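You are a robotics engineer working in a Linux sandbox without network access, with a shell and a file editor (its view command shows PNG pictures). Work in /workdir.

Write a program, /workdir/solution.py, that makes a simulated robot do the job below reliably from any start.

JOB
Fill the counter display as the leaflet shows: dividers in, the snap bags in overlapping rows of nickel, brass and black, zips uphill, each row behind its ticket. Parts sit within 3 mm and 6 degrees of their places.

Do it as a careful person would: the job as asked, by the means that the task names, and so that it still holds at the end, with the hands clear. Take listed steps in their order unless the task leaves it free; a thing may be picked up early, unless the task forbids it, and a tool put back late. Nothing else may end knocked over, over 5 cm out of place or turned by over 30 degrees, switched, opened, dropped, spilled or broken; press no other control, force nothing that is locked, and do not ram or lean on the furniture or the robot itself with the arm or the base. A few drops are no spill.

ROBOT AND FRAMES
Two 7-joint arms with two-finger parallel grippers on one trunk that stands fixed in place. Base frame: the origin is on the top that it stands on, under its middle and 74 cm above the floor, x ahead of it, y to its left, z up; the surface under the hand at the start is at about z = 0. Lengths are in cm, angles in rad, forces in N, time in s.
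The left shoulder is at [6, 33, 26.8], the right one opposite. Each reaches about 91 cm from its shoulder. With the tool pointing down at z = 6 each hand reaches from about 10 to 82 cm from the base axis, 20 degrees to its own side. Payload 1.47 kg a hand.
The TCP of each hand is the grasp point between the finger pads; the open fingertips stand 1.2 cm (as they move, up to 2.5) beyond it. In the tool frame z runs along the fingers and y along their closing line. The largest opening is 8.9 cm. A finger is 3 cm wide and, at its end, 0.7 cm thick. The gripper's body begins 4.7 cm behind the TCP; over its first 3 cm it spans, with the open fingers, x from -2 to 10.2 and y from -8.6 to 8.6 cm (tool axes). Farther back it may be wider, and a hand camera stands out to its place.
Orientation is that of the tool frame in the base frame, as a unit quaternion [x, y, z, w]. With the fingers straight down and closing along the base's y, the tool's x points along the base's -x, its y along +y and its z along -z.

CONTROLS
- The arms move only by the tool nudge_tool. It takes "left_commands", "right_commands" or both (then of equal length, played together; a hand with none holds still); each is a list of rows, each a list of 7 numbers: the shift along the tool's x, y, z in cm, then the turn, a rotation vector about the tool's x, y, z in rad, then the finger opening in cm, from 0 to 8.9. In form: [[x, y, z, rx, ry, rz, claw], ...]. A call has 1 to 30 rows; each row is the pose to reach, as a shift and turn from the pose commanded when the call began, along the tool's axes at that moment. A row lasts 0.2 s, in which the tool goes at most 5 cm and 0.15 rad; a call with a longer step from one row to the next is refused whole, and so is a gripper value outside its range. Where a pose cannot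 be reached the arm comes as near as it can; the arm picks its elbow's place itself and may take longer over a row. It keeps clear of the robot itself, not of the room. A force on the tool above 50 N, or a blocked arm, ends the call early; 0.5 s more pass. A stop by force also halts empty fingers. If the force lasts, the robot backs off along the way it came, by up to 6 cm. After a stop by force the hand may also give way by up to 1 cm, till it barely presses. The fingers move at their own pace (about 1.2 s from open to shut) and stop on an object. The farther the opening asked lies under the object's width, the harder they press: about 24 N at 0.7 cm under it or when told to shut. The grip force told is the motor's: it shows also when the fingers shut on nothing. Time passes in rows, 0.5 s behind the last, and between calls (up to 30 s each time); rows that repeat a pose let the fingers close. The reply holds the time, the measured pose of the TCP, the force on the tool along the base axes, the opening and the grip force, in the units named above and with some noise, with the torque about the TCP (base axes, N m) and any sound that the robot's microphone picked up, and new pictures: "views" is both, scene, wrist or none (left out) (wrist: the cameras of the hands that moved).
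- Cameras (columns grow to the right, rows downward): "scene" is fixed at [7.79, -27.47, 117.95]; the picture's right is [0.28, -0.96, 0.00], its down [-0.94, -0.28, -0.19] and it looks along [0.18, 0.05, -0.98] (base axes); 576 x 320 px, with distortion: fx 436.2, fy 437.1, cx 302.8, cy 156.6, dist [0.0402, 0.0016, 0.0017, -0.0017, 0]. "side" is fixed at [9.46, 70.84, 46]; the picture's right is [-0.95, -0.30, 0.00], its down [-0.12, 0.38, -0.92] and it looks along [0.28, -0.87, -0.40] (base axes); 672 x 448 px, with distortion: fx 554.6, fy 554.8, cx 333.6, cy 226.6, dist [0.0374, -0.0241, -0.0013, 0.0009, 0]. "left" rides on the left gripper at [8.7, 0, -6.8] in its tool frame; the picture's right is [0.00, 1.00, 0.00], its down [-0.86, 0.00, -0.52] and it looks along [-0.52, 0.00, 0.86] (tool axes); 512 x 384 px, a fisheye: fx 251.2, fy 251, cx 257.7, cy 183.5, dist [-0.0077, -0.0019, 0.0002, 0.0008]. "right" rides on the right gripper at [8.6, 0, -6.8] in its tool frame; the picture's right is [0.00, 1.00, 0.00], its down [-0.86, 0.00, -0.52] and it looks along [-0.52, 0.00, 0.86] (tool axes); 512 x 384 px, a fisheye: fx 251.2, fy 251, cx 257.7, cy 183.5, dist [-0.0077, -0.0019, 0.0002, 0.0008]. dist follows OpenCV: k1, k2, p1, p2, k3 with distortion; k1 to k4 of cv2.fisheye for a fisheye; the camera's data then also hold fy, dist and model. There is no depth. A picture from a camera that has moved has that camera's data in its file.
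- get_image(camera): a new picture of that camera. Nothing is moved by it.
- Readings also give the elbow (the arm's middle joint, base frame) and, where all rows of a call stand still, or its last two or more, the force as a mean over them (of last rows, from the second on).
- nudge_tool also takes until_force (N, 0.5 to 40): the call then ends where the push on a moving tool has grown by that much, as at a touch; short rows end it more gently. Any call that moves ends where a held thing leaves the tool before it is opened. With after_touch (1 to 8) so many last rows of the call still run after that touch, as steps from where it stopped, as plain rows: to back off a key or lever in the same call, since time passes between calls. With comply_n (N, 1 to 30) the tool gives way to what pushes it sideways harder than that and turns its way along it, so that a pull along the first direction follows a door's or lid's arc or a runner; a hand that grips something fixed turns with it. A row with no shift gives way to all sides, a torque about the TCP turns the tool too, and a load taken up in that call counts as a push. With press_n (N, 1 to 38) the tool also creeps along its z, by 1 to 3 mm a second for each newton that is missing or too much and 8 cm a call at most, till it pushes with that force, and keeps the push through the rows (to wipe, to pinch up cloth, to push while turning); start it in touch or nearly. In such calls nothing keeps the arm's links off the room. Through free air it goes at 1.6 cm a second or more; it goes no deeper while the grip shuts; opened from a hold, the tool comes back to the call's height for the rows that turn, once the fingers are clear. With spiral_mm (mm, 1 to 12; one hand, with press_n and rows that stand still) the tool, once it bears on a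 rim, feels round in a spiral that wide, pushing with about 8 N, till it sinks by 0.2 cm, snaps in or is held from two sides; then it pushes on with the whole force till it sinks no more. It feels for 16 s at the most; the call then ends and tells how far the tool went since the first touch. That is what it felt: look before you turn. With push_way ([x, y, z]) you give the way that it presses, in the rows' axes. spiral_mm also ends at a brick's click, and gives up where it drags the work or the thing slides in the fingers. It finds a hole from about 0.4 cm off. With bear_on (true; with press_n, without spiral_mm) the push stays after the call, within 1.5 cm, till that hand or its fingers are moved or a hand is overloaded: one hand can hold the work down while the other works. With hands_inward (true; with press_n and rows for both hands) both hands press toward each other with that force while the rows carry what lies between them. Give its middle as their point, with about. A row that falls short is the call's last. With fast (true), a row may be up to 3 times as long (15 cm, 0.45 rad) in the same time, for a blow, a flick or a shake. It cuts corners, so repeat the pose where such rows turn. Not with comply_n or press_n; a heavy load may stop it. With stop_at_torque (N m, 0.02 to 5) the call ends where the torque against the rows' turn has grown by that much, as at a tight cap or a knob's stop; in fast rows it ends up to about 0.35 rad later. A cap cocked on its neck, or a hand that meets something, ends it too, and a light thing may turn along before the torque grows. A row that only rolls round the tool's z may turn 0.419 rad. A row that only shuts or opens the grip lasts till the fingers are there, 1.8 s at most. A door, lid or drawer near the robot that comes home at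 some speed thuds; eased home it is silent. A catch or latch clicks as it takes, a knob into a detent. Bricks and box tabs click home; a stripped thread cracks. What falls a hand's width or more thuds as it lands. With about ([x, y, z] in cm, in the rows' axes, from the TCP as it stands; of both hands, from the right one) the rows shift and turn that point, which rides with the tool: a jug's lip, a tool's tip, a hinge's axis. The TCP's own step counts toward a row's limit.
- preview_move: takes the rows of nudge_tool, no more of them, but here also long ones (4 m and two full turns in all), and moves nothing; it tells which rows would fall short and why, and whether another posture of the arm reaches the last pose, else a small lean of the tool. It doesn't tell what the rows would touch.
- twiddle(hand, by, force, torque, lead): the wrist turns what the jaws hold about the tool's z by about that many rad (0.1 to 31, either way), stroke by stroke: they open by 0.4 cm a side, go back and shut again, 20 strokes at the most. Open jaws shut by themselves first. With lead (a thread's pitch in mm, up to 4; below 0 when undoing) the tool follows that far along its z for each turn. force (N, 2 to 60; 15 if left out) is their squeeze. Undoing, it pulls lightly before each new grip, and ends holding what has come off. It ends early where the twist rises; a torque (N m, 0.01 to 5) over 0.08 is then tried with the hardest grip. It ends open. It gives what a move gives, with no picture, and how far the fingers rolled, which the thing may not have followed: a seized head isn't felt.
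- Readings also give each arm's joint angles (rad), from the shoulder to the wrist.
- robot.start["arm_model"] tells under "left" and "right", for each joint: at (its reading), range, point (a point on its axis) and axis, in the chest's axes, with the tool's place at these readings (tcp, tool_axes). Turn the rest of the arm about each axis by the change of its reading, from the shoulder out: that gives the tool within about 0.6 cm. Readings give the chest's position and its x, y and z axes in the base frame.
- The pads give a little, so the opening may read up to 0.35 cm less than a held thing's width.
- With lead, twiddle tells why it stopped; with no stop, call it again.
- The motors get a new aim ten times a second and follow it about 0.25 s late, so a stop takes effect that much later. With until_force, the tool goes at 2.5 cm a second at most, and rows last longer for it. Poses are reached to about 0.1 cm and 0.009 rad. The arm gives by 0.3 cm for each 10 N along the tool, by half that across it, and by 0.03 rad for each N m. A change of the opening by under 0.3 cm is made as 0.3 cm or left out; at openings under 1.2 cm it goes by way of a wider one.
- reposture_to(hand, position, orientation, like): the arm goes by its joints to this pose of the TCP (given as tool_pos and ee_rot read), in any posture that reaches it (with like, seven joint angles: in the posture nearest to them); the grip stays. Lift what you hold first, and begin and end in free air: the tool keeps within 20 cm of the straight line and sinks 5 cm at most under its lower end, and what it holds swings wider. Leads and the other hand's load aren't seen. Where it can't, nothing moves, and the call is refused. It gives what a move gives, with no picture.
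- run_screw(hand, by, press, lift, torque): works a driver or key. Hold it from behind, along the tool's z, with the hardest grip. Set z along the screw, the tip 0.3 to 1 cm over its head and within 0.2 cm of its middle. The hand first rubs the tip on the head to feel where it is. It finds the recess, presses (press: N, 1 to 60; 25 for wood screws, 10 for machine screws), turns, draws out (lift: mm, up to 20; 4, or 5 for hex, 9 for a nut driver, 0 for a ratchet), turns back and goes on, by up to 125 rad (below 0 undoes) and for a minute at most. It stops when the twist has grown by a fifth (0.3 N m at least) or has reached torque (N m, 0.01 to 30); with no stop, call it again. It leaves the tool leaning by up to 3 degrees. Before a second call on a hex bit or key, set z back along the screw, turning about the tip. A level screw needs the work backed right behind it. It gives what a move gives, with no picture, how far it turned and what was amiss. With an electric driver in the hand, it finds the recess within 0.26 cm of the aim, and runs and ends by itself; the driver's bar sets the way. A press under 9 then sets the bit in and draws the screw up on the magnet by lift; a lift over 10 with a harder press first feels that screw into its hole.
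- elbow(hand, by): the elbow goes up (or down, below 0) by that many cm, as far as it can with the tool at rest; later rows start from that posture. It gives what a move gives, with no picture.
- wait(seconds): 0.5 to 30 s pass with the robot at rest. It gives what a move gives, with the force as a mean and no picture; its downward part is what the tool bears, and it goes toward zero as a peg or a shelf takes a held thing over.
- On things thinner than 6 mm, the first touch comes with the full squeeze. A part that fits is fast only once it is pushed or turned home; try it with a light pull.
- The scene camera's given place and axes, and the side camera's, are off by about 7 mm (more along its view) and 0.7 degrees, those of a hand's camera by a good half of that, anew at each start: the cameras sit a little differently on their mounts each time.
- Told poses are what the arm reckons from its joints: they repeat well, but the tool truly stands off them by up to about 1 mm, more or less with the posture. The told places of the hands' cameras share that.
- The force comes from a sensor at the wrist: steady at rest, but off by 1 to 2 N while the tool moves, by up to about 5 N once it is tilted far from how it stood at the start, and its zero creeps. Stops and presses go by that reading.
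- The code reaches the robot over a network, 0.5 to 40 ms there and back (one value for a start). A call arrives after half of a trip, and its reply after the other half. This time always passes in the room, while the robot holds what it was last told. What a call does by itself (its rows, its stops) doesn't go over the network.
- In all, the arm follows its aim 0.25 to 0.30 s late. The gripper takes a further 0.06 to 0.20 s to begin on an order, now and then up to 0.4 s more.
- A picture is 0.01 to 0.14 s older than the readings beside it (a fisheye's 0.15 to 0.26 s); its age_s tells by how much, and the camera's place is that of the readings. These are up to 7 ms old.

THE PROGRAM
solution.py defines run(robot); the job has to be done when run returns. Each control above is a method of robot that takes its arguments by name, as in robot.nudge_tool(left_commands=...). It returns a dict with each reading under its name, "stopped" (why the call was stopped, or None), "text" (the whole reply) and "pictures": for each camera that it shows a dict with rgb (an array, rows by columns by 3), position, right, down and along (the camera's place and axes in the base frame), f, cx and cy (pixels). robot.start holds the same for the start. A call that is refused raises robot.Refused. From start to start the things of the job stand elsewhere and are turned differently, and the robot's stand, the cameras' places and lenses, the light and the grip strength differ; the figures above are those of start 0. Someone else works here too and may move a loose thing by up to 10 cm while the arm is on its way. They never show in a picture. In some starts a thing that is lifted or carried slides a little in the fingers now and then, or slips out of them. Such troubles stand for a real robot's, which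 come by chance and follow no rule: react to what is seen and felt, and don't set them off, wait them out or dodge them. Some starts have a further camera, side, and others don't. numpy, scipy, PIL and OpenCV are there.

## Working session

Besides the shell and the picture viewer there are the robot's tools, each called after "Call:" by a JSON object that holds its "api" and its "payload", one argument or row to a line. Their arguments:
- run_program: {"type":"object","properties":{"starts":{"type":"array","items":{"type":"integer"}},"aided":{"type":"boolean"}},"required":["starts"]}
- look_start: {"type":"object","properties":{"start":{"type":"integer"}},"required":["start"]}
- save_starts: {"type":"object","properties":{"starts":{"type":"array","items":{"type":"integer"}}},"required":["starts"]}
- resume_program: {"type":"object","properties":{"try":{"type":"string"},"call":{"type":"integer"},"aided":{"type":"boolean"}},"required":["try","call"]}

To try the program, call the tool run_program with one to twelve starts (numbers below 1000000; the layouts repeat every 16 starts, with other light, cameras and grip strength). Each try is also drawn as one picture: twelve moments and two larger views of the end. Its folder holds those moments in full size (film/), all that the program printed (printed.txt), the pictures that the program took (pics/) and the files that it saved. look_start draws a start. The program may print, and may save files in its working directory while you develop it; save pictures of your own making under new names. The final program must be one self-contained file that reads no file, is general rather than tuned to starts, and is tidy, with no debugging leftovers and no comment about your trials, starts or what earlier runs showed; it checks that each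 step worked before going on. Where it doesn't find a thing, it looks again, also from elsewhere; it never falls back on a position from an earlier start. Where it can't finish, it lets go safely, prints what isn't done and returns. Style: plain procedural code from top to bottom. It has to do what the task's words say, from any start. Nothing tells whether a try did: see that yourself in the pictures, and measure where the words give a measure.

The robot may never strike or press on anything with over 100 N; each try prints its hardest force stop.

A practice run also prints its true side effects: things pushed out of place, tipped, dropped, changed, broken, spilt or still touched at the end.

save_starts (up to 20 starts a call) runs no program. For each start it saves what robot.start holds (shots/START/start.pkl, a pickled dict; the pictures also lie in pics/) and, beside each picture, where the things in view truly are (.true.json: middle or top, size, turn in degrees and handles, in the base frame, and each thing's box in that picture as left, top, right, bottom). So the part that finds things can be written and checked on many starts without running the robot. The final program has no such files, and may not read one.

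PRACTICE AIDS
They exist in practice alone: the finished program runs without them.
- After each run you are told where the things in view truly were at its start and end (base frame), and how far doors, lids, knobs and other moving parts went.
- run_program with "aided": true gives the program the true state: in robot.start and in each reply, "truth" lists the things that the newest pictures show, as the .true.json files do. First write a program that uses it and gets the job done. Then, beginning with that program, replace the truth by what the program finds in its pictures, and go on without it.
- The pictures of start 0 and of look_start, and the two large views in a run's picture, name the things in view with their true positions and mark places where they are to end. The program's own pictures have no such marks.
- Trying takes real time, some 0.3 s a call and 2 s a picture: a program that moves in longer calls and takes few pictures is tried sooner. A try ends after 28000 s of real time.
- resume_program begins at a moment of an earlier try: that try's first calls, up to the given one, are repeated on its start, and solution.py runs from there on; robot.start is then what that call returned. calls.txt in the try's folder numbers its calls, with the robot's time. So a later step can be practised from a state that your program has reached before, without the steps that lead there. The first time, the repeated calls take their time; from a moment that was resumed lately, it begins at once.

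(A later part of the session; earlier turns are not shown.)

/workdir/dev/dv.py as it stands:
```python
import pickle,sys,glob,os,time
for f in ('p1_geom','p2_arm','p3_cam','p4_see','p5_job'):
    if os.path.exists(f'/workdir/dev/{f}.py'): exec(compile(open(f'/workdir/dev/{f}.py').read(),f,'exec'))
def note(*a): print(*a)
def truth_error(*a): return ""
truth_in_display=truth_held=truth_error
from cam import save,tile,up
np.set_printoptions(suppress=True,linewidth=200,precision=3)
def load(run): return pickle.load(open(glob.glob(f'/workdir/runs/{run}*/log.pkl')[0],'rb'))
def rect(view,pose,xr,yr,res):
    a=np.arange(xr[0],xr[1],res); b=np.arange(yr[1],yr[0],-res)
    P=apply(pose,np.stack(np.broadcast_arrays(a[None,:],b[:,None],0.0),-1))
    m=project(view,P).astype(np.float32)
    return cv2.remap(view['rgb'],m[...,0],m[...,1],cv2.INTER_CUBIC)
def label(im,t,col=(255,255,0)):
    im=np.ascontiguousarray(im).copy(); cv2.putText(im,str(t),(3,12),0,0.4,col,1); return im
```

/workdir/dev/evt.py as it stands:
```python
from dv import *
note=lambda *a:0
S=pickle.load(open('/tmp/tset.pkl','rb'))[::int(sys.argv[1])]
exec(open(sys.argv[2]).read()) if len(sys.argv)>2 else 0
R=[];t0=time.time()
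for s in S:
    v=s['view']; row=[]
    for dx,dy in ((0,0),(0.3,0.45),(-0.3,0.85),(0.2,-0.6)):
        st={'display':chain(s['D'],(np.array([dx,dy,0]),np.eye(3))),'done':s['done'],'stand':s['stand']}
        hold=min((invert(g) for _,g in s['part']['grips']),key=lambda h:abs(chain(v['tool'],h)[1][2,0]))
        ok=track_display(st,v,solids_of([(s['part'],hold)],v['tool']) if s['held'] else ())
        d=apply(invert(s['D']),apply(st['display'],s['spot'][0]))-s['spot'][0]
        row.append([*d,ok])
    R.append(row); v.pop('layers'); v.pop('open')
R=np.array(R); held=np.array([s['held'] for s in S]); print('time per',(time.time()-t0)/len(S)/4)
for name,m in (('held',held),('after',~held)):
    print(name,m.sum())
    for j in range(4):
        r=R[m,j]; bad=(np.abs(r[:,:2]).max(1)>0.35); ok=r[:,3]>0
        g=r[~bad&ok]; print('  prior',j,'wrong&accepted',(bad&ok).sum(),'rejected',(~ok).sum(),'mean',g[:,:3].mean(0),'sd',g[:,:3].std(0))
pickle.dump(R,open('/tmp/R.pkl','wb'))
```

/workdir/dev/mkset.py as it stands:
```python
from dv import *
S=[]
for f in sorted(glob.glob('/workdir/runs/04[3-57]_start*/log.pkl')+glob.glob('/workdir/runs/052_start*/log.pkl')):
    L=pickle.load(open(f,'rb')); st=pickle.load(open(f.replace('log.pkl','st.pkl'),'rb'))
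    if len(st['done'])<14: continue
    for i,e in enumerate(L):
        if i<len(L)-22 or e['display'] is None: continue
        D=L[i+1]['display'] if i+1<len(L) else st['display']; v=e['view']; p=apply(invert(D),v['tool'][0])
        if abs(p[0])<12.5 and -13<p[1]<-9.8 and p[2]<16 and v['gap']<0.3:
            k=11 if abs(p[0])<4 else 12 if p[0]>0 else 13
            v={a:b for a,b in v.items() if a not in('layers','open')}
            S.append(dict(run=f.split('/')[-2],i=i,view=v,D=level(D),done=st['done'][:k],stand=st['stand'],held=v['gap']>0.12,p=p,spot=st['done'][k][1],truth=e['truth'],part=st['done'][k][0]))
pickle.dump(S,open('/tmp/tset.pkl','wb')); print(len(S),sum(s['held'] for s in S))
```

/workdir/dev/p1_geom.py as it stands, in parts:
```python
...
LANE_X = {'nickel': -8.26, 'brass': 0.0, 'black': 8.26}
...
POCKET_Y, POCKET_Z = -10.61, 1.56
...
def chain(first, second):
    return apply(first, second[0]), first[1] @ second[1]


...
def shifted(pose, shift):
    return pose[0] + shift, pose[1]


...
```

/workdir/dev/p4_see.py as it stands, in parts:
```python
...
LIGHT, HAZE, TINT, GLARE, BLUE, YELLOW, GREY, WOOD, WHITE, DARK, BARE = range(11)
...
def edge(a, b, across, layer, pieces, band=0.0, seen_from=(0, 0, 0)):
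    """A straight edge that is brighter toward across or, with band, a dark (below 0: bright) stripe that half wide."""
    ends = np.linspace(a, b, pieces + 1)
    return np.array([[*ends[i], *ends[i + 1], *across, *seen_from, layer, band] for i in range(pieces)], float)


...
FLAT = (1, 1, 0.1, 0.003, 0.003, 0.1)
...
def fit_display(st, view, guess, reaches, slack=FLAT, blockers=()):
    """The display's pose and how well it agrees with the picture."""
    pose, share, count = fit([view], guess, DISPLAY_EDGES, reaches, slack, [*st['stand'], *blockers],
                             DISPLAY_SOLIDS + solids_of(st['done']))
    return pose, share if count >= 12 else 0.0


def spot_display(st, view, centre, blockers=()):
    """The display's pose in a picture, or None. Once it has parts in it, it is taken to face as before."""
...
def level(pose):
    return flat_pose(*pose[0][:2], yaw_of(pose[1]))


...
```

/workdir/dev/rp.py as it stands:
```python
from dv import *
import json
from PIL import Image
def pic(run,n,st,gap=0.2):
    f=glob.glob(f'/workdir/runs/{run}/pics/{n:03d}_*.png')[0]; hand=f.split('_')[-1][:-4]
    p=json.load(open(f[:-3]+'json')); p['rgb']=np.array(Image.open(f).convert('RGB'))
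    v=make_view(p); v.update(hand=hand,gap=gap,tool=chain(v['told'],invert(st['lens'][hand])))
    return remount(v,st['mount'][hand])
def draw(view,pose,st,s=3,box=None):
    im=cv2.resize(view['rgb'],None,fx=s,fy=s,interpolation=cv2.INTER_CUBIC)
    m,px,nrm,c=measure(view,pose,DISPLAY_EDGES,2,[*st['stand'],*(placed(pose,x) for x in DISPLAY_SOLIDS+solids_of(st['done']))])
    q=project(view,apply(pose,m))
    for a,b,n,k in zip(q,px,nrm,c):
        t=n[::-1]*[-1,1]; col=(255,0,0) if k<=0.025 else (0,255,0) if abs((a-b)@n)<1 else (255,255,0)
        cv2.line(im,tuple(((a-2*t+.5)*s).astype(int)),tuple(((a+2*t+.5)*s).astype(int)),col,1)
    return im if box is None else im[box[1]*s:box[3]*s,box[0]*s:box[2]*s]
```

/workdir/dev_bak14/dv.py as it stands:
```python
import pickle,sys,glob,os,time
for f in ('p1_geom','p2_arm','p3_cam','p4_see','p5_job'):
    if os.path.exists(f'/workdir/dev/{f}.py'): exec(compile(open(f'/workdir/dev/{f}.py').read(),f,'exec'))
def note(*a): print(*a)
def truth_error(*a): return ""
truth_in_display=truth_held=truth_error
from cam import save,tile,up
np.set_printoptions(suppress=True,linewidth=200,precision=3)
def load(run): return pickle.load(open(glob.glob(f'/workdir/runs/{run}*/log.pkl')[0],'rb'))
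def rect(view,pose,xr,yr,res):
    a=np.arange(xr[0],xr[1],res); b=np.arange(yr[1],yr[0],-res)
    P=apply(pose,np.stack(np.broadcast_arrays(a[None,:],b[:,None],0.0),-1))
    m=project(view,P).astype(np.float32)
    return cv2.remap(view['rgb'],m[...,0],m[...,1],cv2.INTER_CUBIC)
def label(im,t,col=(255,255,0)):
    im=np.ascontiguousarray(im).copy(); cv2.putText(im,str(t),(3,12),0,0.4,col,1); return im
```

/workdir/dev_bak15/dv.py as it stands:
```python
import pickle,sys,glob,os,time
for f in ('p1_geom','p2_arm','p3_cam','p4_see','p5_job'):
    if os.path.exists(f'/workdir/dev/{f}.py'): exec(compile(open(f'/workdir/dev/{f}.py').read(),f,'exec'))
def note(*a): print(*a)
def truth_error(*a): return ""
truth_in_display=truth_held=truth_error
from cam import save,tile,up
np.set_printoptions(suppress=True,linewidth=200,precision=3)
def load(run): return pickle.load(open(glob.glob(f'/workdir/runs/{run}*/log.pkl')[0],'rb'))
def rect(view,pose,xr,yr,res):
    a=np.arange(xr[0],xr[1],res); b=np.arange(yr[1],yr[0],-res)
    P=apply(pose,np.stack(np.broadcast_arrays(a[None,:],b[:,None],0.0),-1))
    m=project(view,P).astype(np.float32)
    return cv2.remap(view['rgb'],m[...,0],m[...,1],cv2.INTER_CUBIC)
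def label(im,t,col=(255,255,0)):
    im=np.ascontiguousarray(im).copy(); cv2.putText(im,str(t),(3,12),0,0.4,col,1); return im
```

```bash
cd /workdir/dev
sed -i 's/^note=lambda \*a:0/import dv; dv.note=lambda *a:0/; s/^exec(open(sys.argv\[2\]).read()) if/exec(open(sys.argv[2]).read(),vars(dv)) if/; s/ok=track_display(/ok=dv.track_display(/' evt.py
cat > /tmp/v1.py <<'E'
_rows=[]
for x in LANE_X.values():
    mouth=np.array([x,POCKET_Y,POCKET_Z]); _rows.append(edge(mouth+[-3.2,-0.68,0],mouth+[3.2,-0.68,0],Y,HAZE,4,0,20*Y))
keep=~((np.abs(DISPLAY_EDGES[:,1]-(POCKET_Y-0.68))<0.01)|(np.abs(DISPLAY_EDGES[:,1]+11.35)<0.01))
DISPLAY_EDGES=np.vstack([DISPLAY_EDGES[keep],*_rows,edge([-12,-11.35,0],[12,-11.35,0],Y,HAZE,12,0,-20*Y)])
E
cat /tmp/v1.py > /tmp/v2.py; cat > /tmp/tr.py <<'E'
def track_display(st, view, blockers=(), trust=1.0):
    def sureness(found):
        return found[1] - max(0, abs(found[0][0][2] - 0.05) - 0.1) / 2
    last = level(st['display'])
    fits = [fit_display(st, view, last, reaches, FLAT, blockers) for reaches in ((3, 2), (7, 4, 2))]
    if max(map(sureness, fits)) < 0.95:
        fits += [fit_display(st, view, chain(last, (y * Y, np.eye(3))), (7, 4, 2), FLAT, blockers) for y in (-0.5, 0.5, -1, 1)]
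    moved = max(map(sureness, fits)) < 0.72 and spot_display(st, view, st['display'][0], blockers)
    if moved:
        fits.append(fit_display(st, view, level(moved), (4, 2), FLAT, blockers))
    pose, share = max(fits, key=sureness)
    if share < 0.64:
        return False
    change = pose[0] - st['display'][0]
    st['display'] = shifted(pose, (trust - 1) * change) if np.linalg.norm(change) < 0.3 else pose
    return True
E
cat /tmp/tr.py >> /tmp/v2.py
(timeout 560 python evt.py 2 /tmp/v1.py > /tmp/o1 2>&1; timeout 300 python evt.py 2 /tmp/tr.py > /tmp/o3 2>&1) & timeout 560 python evt.py 2 /tmp/v2.py > /tmp/o2 2>&1; wait; tail -12 /tmp/o1 /tmp/o3 /tmp/o2 2>/dev/null || for f in /tmp/o1 /tmp/o3 /tmp/o2; do echo $f; tail -12 $f; done
```

```text
/tmp/o1
time per 0.12001697349210158
held 94
  prior 0 wrong&accepted 0 rejected 0 mean [-0.003 -0.028  0.081] sd [0.022 0.055 0.061]
  prior 1 wrong&accepted 8 rejected 2 mean [0.006 0.01  0.07 ] sd [0.04  0.078 0.063]
  prior 2 wrong&accepted 50 rejected 15 mean [-0.008 -0.034  0.064] sd [0.06  0.083 0.057]
  prior 3 wrong&accepted 30 rejected 4 mean [ 0.002 -0.037  0.067] sd [0.053 0.072 0.051]
after 47
  prior 0 wrong&accepted 1 rejected 0 mean [ 0.008 -0.028  0.056] sd [0.04  0.053 0.079]
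  prior 1 wrong&accepted 19 rejected 0 mean [ 0.021 -0.005  0.022] sd [0.055 0.076 0.111]
  prior 2 wrong&accepted 37 rejected 1 mean [0.008 0.003 0.027] sd [0.019 0.036 0.014]
  prior 3 wrong&accepted 5 rejected 0 mean [-0.005 -0.061  0.088] sd [0.047 0.083 0.078]
/tmp/o3
time per 0.1858637362507218
held 94
  prior 0 wrong&accepted 0 rejected 0 mean [0.001 0.004 0.066] sd [0.006 0.033 0.052]
  prior 1 wrong&accepted 0 rejected 0 mean [-0.     0.009  0.066] sd [0.012 0.048 0.05 ]
  prior 2 wrong&accepted 0 rejected 0 mean [-0.001  0.005  0.067] sd [0.007 0.033 0.053]
  prior 3 wrong&accepted 0 rejected 0 mean [-0.001  0.004  0.069] sd [0.008 0.034 0.053]
after 47
  prior 0 wrong&accepted 6 rejected 0 mean [ 0.007 -0.032  0.06 ] sd [0.035 0.042 0.049]
  prior 1 wrong&accepted 6 rejected 0 mean [ 0.007 -0.03   0.055] sd [0.036 0.04  0.063]
  prior 2 wrong&accepted 6 rejected 0 mean [ 0.007 -0.03   0.047] sd [0.038 0.046 0.078]
  prior 3 wrong&accepted 5 rejected 0 mean [ 0.01  -0.029  0.066] sd [0.042 0.055 0.045]
/tmp/o2
time per 0.2105714682991623
held 94
  prior 0 wrong&accepted 0 rejected 0 mean [-0.003 -0.023  0.08 ] sd [0.022 0.063 0.062]
  prior 1 wrong&accepted 1 rejected 0 mean [-0.004 -0.021  0.081] sd [0.026 0.067 0.061]
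  prior 2 wrong&accepted 1 rejected 0 mean [-0.004 -0.024  0.081] sd [0.022 0.054 0.06 ]
  prior 3 wrong&accepted 0 rejected 0 mean [-0.004 -0.029  0.081] sd [0.023 0.062 0.063]
after 47
  prior 0 wrong&accepted 4 rejected 0 mean [ 0.009 -0.028  0.067] sd [0.042 0.054 0.044]
  prior 1 wrong&accepted 4 rejected 0 mean [ 0.009 -0.028  0.067] sd [0.042 0.054 0.045]
  prior 2 wrong&accepted 3 rejected 0 mean [ 0.008 -0.03   0.061] sd [0.04  0.058 0.066]
  prior 3 wrong&accepted 4 rejected 0 mean [ 0.009 -0.031  0.068] sd [0.041 0.059 0.045]
```

```bash
cd /workdir; ls; cat /tmp/tr.py
```

```text
__pycache__
dev
dev_bak1
dev_bak10
dev_bak11
dev_bak12
dev_bak13
dev_bak14
dev_bak15
dev_bak2
dev_bak3
dev_bak4
dev_bak5
dev_bak6
dev_bak7
dev_bak8
dev_bak9
final_v1.py
final_v2.py
pics
runs
shots
solution.py
start0
v
def track_display(st, view, blockers=(), trust=1.0):
    def sureness(found):
        return found[1] - max(0, abs(found[0][0][2] - 0.05) - 0.1) / 2
    last = level(st['display'])
    fits = [fit_display(st, view, last, reaches, FLAT, blockers) for reaches in ((3, 2), (7, 4, 2))]
    if max(map(sureness, fits)) < 0.95:
        fits += [fit_display(st, view, chain(last, (y * Y, np.eye(3))), (7, 4, 2), FLAT, blockers) for y in (-0.5, 0.5, -1, 1)]
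    moved = max(map(sureness, fits)) < 0.72 and spot_display(st, view, st['display'][0], blockers)
    if moved:
        fits.append(fit_display(st, view, level(moved), (4, 2), FLAT, blockers))
    pose, share = max(fits, key=sureness)
    if share < 0.64:
        return False
    change = pose[0] - st['display'][0]
    st['display'] = shifted(pose, (trust - 1) * change) if np.linalg.norm(change) < 0.3 else pose
    return True
```

```bash
cd /workdir/dev; wc p*.py; sed -n 1,260p p5_job.py
```

```text
  127   490  3527 p1_geom.py
  291  1910 13926 p2_arm.py
   97   592  4739 p3_cam.py
  475  3815 28457 p4_see.py
  937  6131 47979 p5_job.py
    6    26   268 pics.py
 1933 12964 98896 total
# ---------------------------------------------------------------- looking around

SWEEP = ((0, 0), (4, 28), (4, -28), (-14, 36), (-14, -36), (18, -34), (18, 30), (-16, 0))
ZONE = 52.0
HOVER = 7.5
MOST_FAILURES = 24


def look_any(st, target, distance, headings=None, pitch=-0.45):
    return (look(st, st['main'], target, distance, headings, pitch)
            or look(st, other(st['main']), target, distance, headings, pitch))


def sweep(st, distance, offsets):
    """Pictures of the table around the display."""
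    views = [look_any(st, st['display'][0] + [*offset, 0], distance) for offset in offsets]
    return [view for view in views if view]


def find_display(st):
    """Find the display roughly with the fixed camera, then exactly from above. Returns that view."""
    for attempt in range(3):
        scene = make_view(st['robot'].get_image(camera='scene')['pictures']['scene'])
        found = search([scene], DISPLAY_PATTERN, flat_pose(40, 0, 0), (40, 100), 0.7, degrees(0, 175, 5), (), 2, 15)
        places = [pose[0] for score, pose in found if score > 0.15]
        if attempt == 2:
            places += [np.array([32.0, y, 0]) for y in (0, -25, 25, -50, 50, -75, 75)]
        for place in places:
            st['main'] = min(HANDS, key=lambda h: apart(place, st['arms'][h]['base']))
            view = look(st, st['main'], place, 42)
            pose = view and spot_display(st, view, place)
            if pose:
                st['display'] = level(pose)
                return view
        take_over(st, HANDS[attempt % 2])
        park(st, HANDS[attempt % 2])
    raise Setback('the display is nowhere to be seen')


def calibrate_hand(st, hand):
    """Picture the display from all sides, to learn how a hand's camera sits on its mount."""
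    sightings = []
    for quarter in range(4):
        headings = yaw_of(st['display'][1]) + quarter * np.pi / 2 + np.array([-0.4, 0.4])
        view = look(st, hand, st['display'][0] + 2 * Z, 25, headings, -0.1)
        pose = view and spot_display(st, view, st['display'][0])
        if pose:
            sightings = [s for s in sightings if apart(s[1][0], pose[0]) < 1.5] + [(view, pose)]
            st['display'] = level(pose)
    if len(sightings) < 2:
        st['hands'] = [other(hand)]
        raise Setback(f"the {hand} hand's camera can't make out the display")
    calibrate(st, hand, sightings)
    note('calibrated', hand, len(sightings), st['mount'][hand], st['display'][0], np.degrees(yaw_of(st['display'][1])))  #dbg
    st['calibrated'].append(hand)
    return [view for view, _ in sightings]


def survey(st):
    """Map the table from high up, then calibrate the camera of the hand that is nearer to the display.

    Whatever lies beyond the mapped zone counts as tall."""
    for hand in HANDS:
        rise(st, hand, HIGH)
    views = [find_display(st), *sweep(st, 44, SWEEP[1:3])]
    beyond = flat_pose(65, st['display'][0][1], 0)
    for score, rough in search(views, LEAFLET_PATTERN, beyond, (20, 40), 0.7, degrees(-150, -30, 3)):
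        note('leaflet %.2f' % score, rough[0], np.degrees(yaw_of(rough[1])))  #dbg
        if score > 0.55:
            exact = search(views, LEAFLET_PATTERN, rough, 2, 0.25, degrees(-4, 4, 1))[0][1]
            st['tall'].append(placed(exact, LEAFLET))
    for side in (-1, 1):
        st['tall'].append(solid(corners((20, 100), beyond[0][1] + side * np.array([ZONE + 3, 160]), (0, 28))))
    st['surveyed'] = True
    views += calibrate_hand(st, st['main'])
    st['views'] = [remount(view, st['mount'][view['hand']]) for view in views]


def is_loose(st, pose, views):
    """Whether a place lies on the open table, near the display and with bare wood around it."""
    local = apply(invert(st['display']), pose[0])
    wood = np.concatenate([values_at(view, WOOD, apply(pose, outline(4.6, 4.6, 0.3, 1.0))) for view in views])
    return ((abs(local[0]) > 13 or abs(local[1]) > 12) and abs(pose[0][1] - st['display'][0][1]) < ZONE
            and clearance(pose[0] + Z, tall_solids(st)) > 0.3 and (wood > 0.5).sum() > 0.4 * np.isfinite(wood).sum())


def candidates(st, part, views, centre, reach, count):
    """Places on the open table that look like the part, as (score, pose), the best first."""
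    found = search(views, part['pattern'], flat_pose(*centre[:2], 0), reach, 0.2, part['yaws'], tall_solids(st), count)
    found = [(score - 0.3 * wrong_finish(part, views, pose), pose)
             for score, pose in found if is_loose(st, pose, views)]
    return sorted([f for f in found if f[0] > 0.42], key=lambda f: -f[0])


def guesses(st, part, spot):
    """Likely places of a part: from the first pictures of the table, then from new ones.

    A spot close to the arm's base gets a part from close by, so that the wrist needn't flip on the way."""
    taken, base = solids_of(st['emptied']), st['arms'][st['main']]['base']
    found = [f for f in candidates(st, part, st['views'], st['display'][0], (36, ZONE), 24)
             if clearance(f[1][0] + Z, taken) > 0.8]
    note('guesses', part['name'], ['%.2f (%.0f,%.0f)' % (s, *p[0][:2]) for s, p in found[:5]])  #dbg
    yield from [level(pose) for kind, pose in st['emptied'] if kind['kind'] == part['kind'] == 'ticket'][-1:]
    outward = (part['kind'] == 'bag') * np.sign(apart(apply(st['display'], spot[0]), base) - 23) / 200
    found = [(score + outward * apart(pose[0], base) - 0.12 * (clearance(pose[0] + Z, st['stand'][:2]) < 8), pose)
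             for score, pose in found[:3] if score > 0.7 * found[0][0]]
    yield from [pose for _, pose in sorted(found, key=lambda f: -f[0])] * 2
    for name, place in st['falls'][::-1]:
        if name == part['name']:
            for guess in (place, level(shifted(place, (st['display'][0] - place[0]) / 2)), level(st['display'])):
                st['dropped'] = guess
                yield guess
    for offset in SWEEP:
        for view in sweep(st, 34, [offset]):
            found = candidates(st, part, [view], view['camera'][0], 26, 12)
            note('sweep', offset, ['%.2f (%.0f,%.0f)' % (s, *p[0][:2]) for s, p in found[:5]])  #dbg
            yield from [pose for _, pose in found[:2]]


def refine(part, view, rough, edges):
    """A standing or lying part's exact pose near a rough one, or None if it isn't there."""
    if part['kind'] == 'bag':
        score, pose = fit_pile(view, part, rough, 0.9, 12)
        note('  pile %.2f' % score, pose[0], truth_error(part, pose))  #dbg
        return pose if score > 0.18 else None
    pose, share, count = fit([view], rough, part[edges], (6, 4, 2), (0.5, 0.5, 0.03, 0.002, 0.002, 0.05))
    note('  plate %.2f %d' % (share, count), pose[0], truth_error(part, pose))  #dbg
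    least_share, least_count = (0.55, 3) if edges == 'top edges' else (0.7, 6)
    return chain(rough, level(chain(invert(rough), pose))) if share >= least_share and count >= least_count else None


def recognise(st, part, view, near):
    """The exact pose of such a part in a picture, near the given place if there are several, or None."""
    found = candidates(st, part, [view], near, 16, 10)
    for _, rough in sorted(found, key=lambda f: apart(f[1][0], near) / 40 - f[0])[:3]:
        rough = search([view], part['pattern'], rough, 0.6, 0.1, degrees(-6, 6, 1.5))[0][1]
        pose = refine(part, view, rough, 'edges')
        if pose and not wrong_finish(part, [view], pose):
            return pose
    return None


def inspect(st, part, guess):
    """Look closely at a likely place. Returns the part's pose, with a bag's zip toward +y, or None."""
    distance, pitch, slants = part['look']
    used = []
    for _ in range(4):
        headings = [yaw_of(guess[1]) + half + slant for half in (0, np.pi) for slant in slants]
        headings = [h for h in headings if all(abs(wrap(h - u)) > 0.15 for u in used)]
        view = look_any(st, guess[0] + 2 * Z, distance, headings, pitch) or look_any(st, guess[0] + Z, distance + 7)
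        pose = view and recognise(st, part, view, guess[0])
        if pose is None:
            return None
        if apart(pose[0], guess[0]) < 4 and abs(wrap(yaw_of(pose[1]) - yaw_of(guess[1]), np.pi)) < 0.5:
            if part['kind'] != 'bag':
                return pose
            ahead, behind = flap(view, pose), flap(view, turned(pose, np.pi))
            note('  flap %.3f %.3f shine %.2f' % (ahead, behind, shine([view], pose, PILE_INSIDE, outline(3.1, 3.7, 1.0, 0.8), 70)))  #dbg
            one_flap = max(ahead, behind) > max(0.012, 2.5 * min(ahead, behind))
            if one_flap and fit_pile(view, part, pose, 0.1, 0)[0] > 0.48:
                return pose if ahead > behind else turned(pose, np.pi)
            used.append(np.arctan2(-view['tool'][1][1, 0], -view['tool'][1][0, 0]))
        guess = pose
    return None


def track_display(st, view, blockers=(), trust=1.0):
    """Bring the display's pose up to date from a picture. Returns whether the picture showed it."""
    fits = [fit_display(st, view, level(st['display']), reaches, FLAT, blockers) for reaches in ((3, 2), (7, 4, 2))]
    moved = max(share for _, share in fits) < 0.72 and spot_display(st, view, st['display'][0], blockers)
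    if moved:
        fits.append(fit_display(st, view, level(moved), (4, 2), FLAT, blockers))
    pose, share = max(fits, key=lambda f: f[1])
    note('  display %.2f' % share, pose[0], np.degrees(yaw_of(pose[1])).round(2))  #dbg
    if share < 0.64:
        return False
    change = pose[0] - st['display'][0]
    st['display'] = shifted(pose, (trust - 1) * change) if np.linalg.norm(change) < 0.3 else pose
    return True


def bare(view, pose):
    """What share of the table under and around a bag at this pose is bare in the picture."""
    wood = values_at(view, WOOD, apply(pose, corners(np.r_[-4.5:4.5:10j], np.r_[-4:6:11j], (0.9,))))
    return np.nan_to_num(wood, nan=0.7).mean()


# ---------------------------------------------------------------- picking and placing

def refused(st, hand, pose):
    """Whether the hand has failed to get to such a pose before."""
    return any(hand == h and np.linalg.norm(pose[0] - p[0]) < 1.5 and np.linalg.norm(rotvec(pose[1].T @ p[1])) < 0.15
               for h, p in st['refused'])


def reach_for(st, hand, pose, gap, floor):
    """Postures in which the hand can come straight down to the pose with its camera above the floor's height."""
    if refused(st, hand, pose) or apply(pose, [10.2, 0, -5.9])[2] < floor:
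        return []
    return postures(st, hand, [shifted(pose, HOVER * Z), pose], gap)


def choose(st, part, source, targets, hands=None):
    """The easiest way to take a part to one of the targets, as (hand, grip, postures at the source, target)."""
    best, least = None, np.inf
    ways = [(penalty + 3 * (hand != st['main']), hand, grip)
            for hand in hands or st['hands'] for penalty, grip in part['grips']]
    for penalty, hand, grip in sorted(ways, key=lambda w: w[0]):
        if penalty > least:
            break
        picks = reach_for(st, hand, chain(source, grip), part['open'][0], part['camera floor'])
        for extra, target in targets:
            if not picks or penalty + picks[0][0] + extra > least:
                continue
            puts = reach_for(st, hand, chain(chain(st['display'], target), grip), part['release'], 5.3)
            for pick, put in ((a, b) for a in picks for b in puts):
                cost = penalty + extra + pick[0] + put[0] + effort(pick[1], put[1]) + sway(st, hand, pick[1], put[1])
                if cost < least:
                    best, least = (hand, grip, [(p[0] + 3 * (p is not pick), p[1]) for p in picks], target), cost
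    return best


def approach(st, hand, pose, options, aside=0):
    """Bring the hand over a pose that it can come down to. A pose that the robot won't take isn't chosen again."""
    if not (travel(st, hand, shifted(pose, HOVER * Z + aside), options) and can_slide(st, hand, pose)):
        st['refused'].append((hand, pose))
        raise Setback(f"the {hand} hand can't get there")


def lower(st, hand, goal, force):
    """Go down gently till something firm is in the way. Returns how far the hand stays above the goal."""
    short = np.inf
    while True:
        arrived = slide(st, hand, goal, 0.4, until_force=force)
        before, short = short, st['aim'][hand][0][2] - goal[0][2]
        note('  lower short %.2f' % short, st['now'][hand + '_contact_force']) if not arrived else 0  #dbg
        if arrived or short < 0.3 or before - short < 0.25:
            return short


def downward(st, hand):
    """Straight down, in the tool's axes."""
    return (-st['aim'][hand][1][2]).tolist()


def push_in(st, part, hand, seat, sag):
    """Lower a plate to its seat, though it may have slid down in the fingers. Returns whether it is in its slot.

    A ticket that meets the pocket's rim feels round for the slot; beside the pocket it would sink deeper than in it."""
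    short = lower(st, hand, shifted(seat, -sag * Z), 3.5)
    if short < part['allowed'] or part['kind'] == 'divider':
        return short - sag < part['allowed']
    height = pose_now(st, hand)[0][2]
    reply = st['robot'].nudge_tool(**{hand + '_commands': [[0, 0, 0, 0, 0, 0, st['gap'][hand]]] * 2},
                                   press_n=6, spiral_mm=5, push_way=downward(st, hand))
    note('  spiral', pose_now({'now': reply}, hand)[0] - pose_now(st, hand)[0], reply['time_s'] - st['now']['time_s'])  #dbg
    settle(st, hand, reply, pose_now({'now': reply}, hand))
    sunk, snug = height - pose_now(st, hand)[0][2], 'two sides' in (reply['stopped'] or '')
    return sunk < 1.45 and (snug or sunk > 0.7 or short - sag - sunk < part['allowed'])
```

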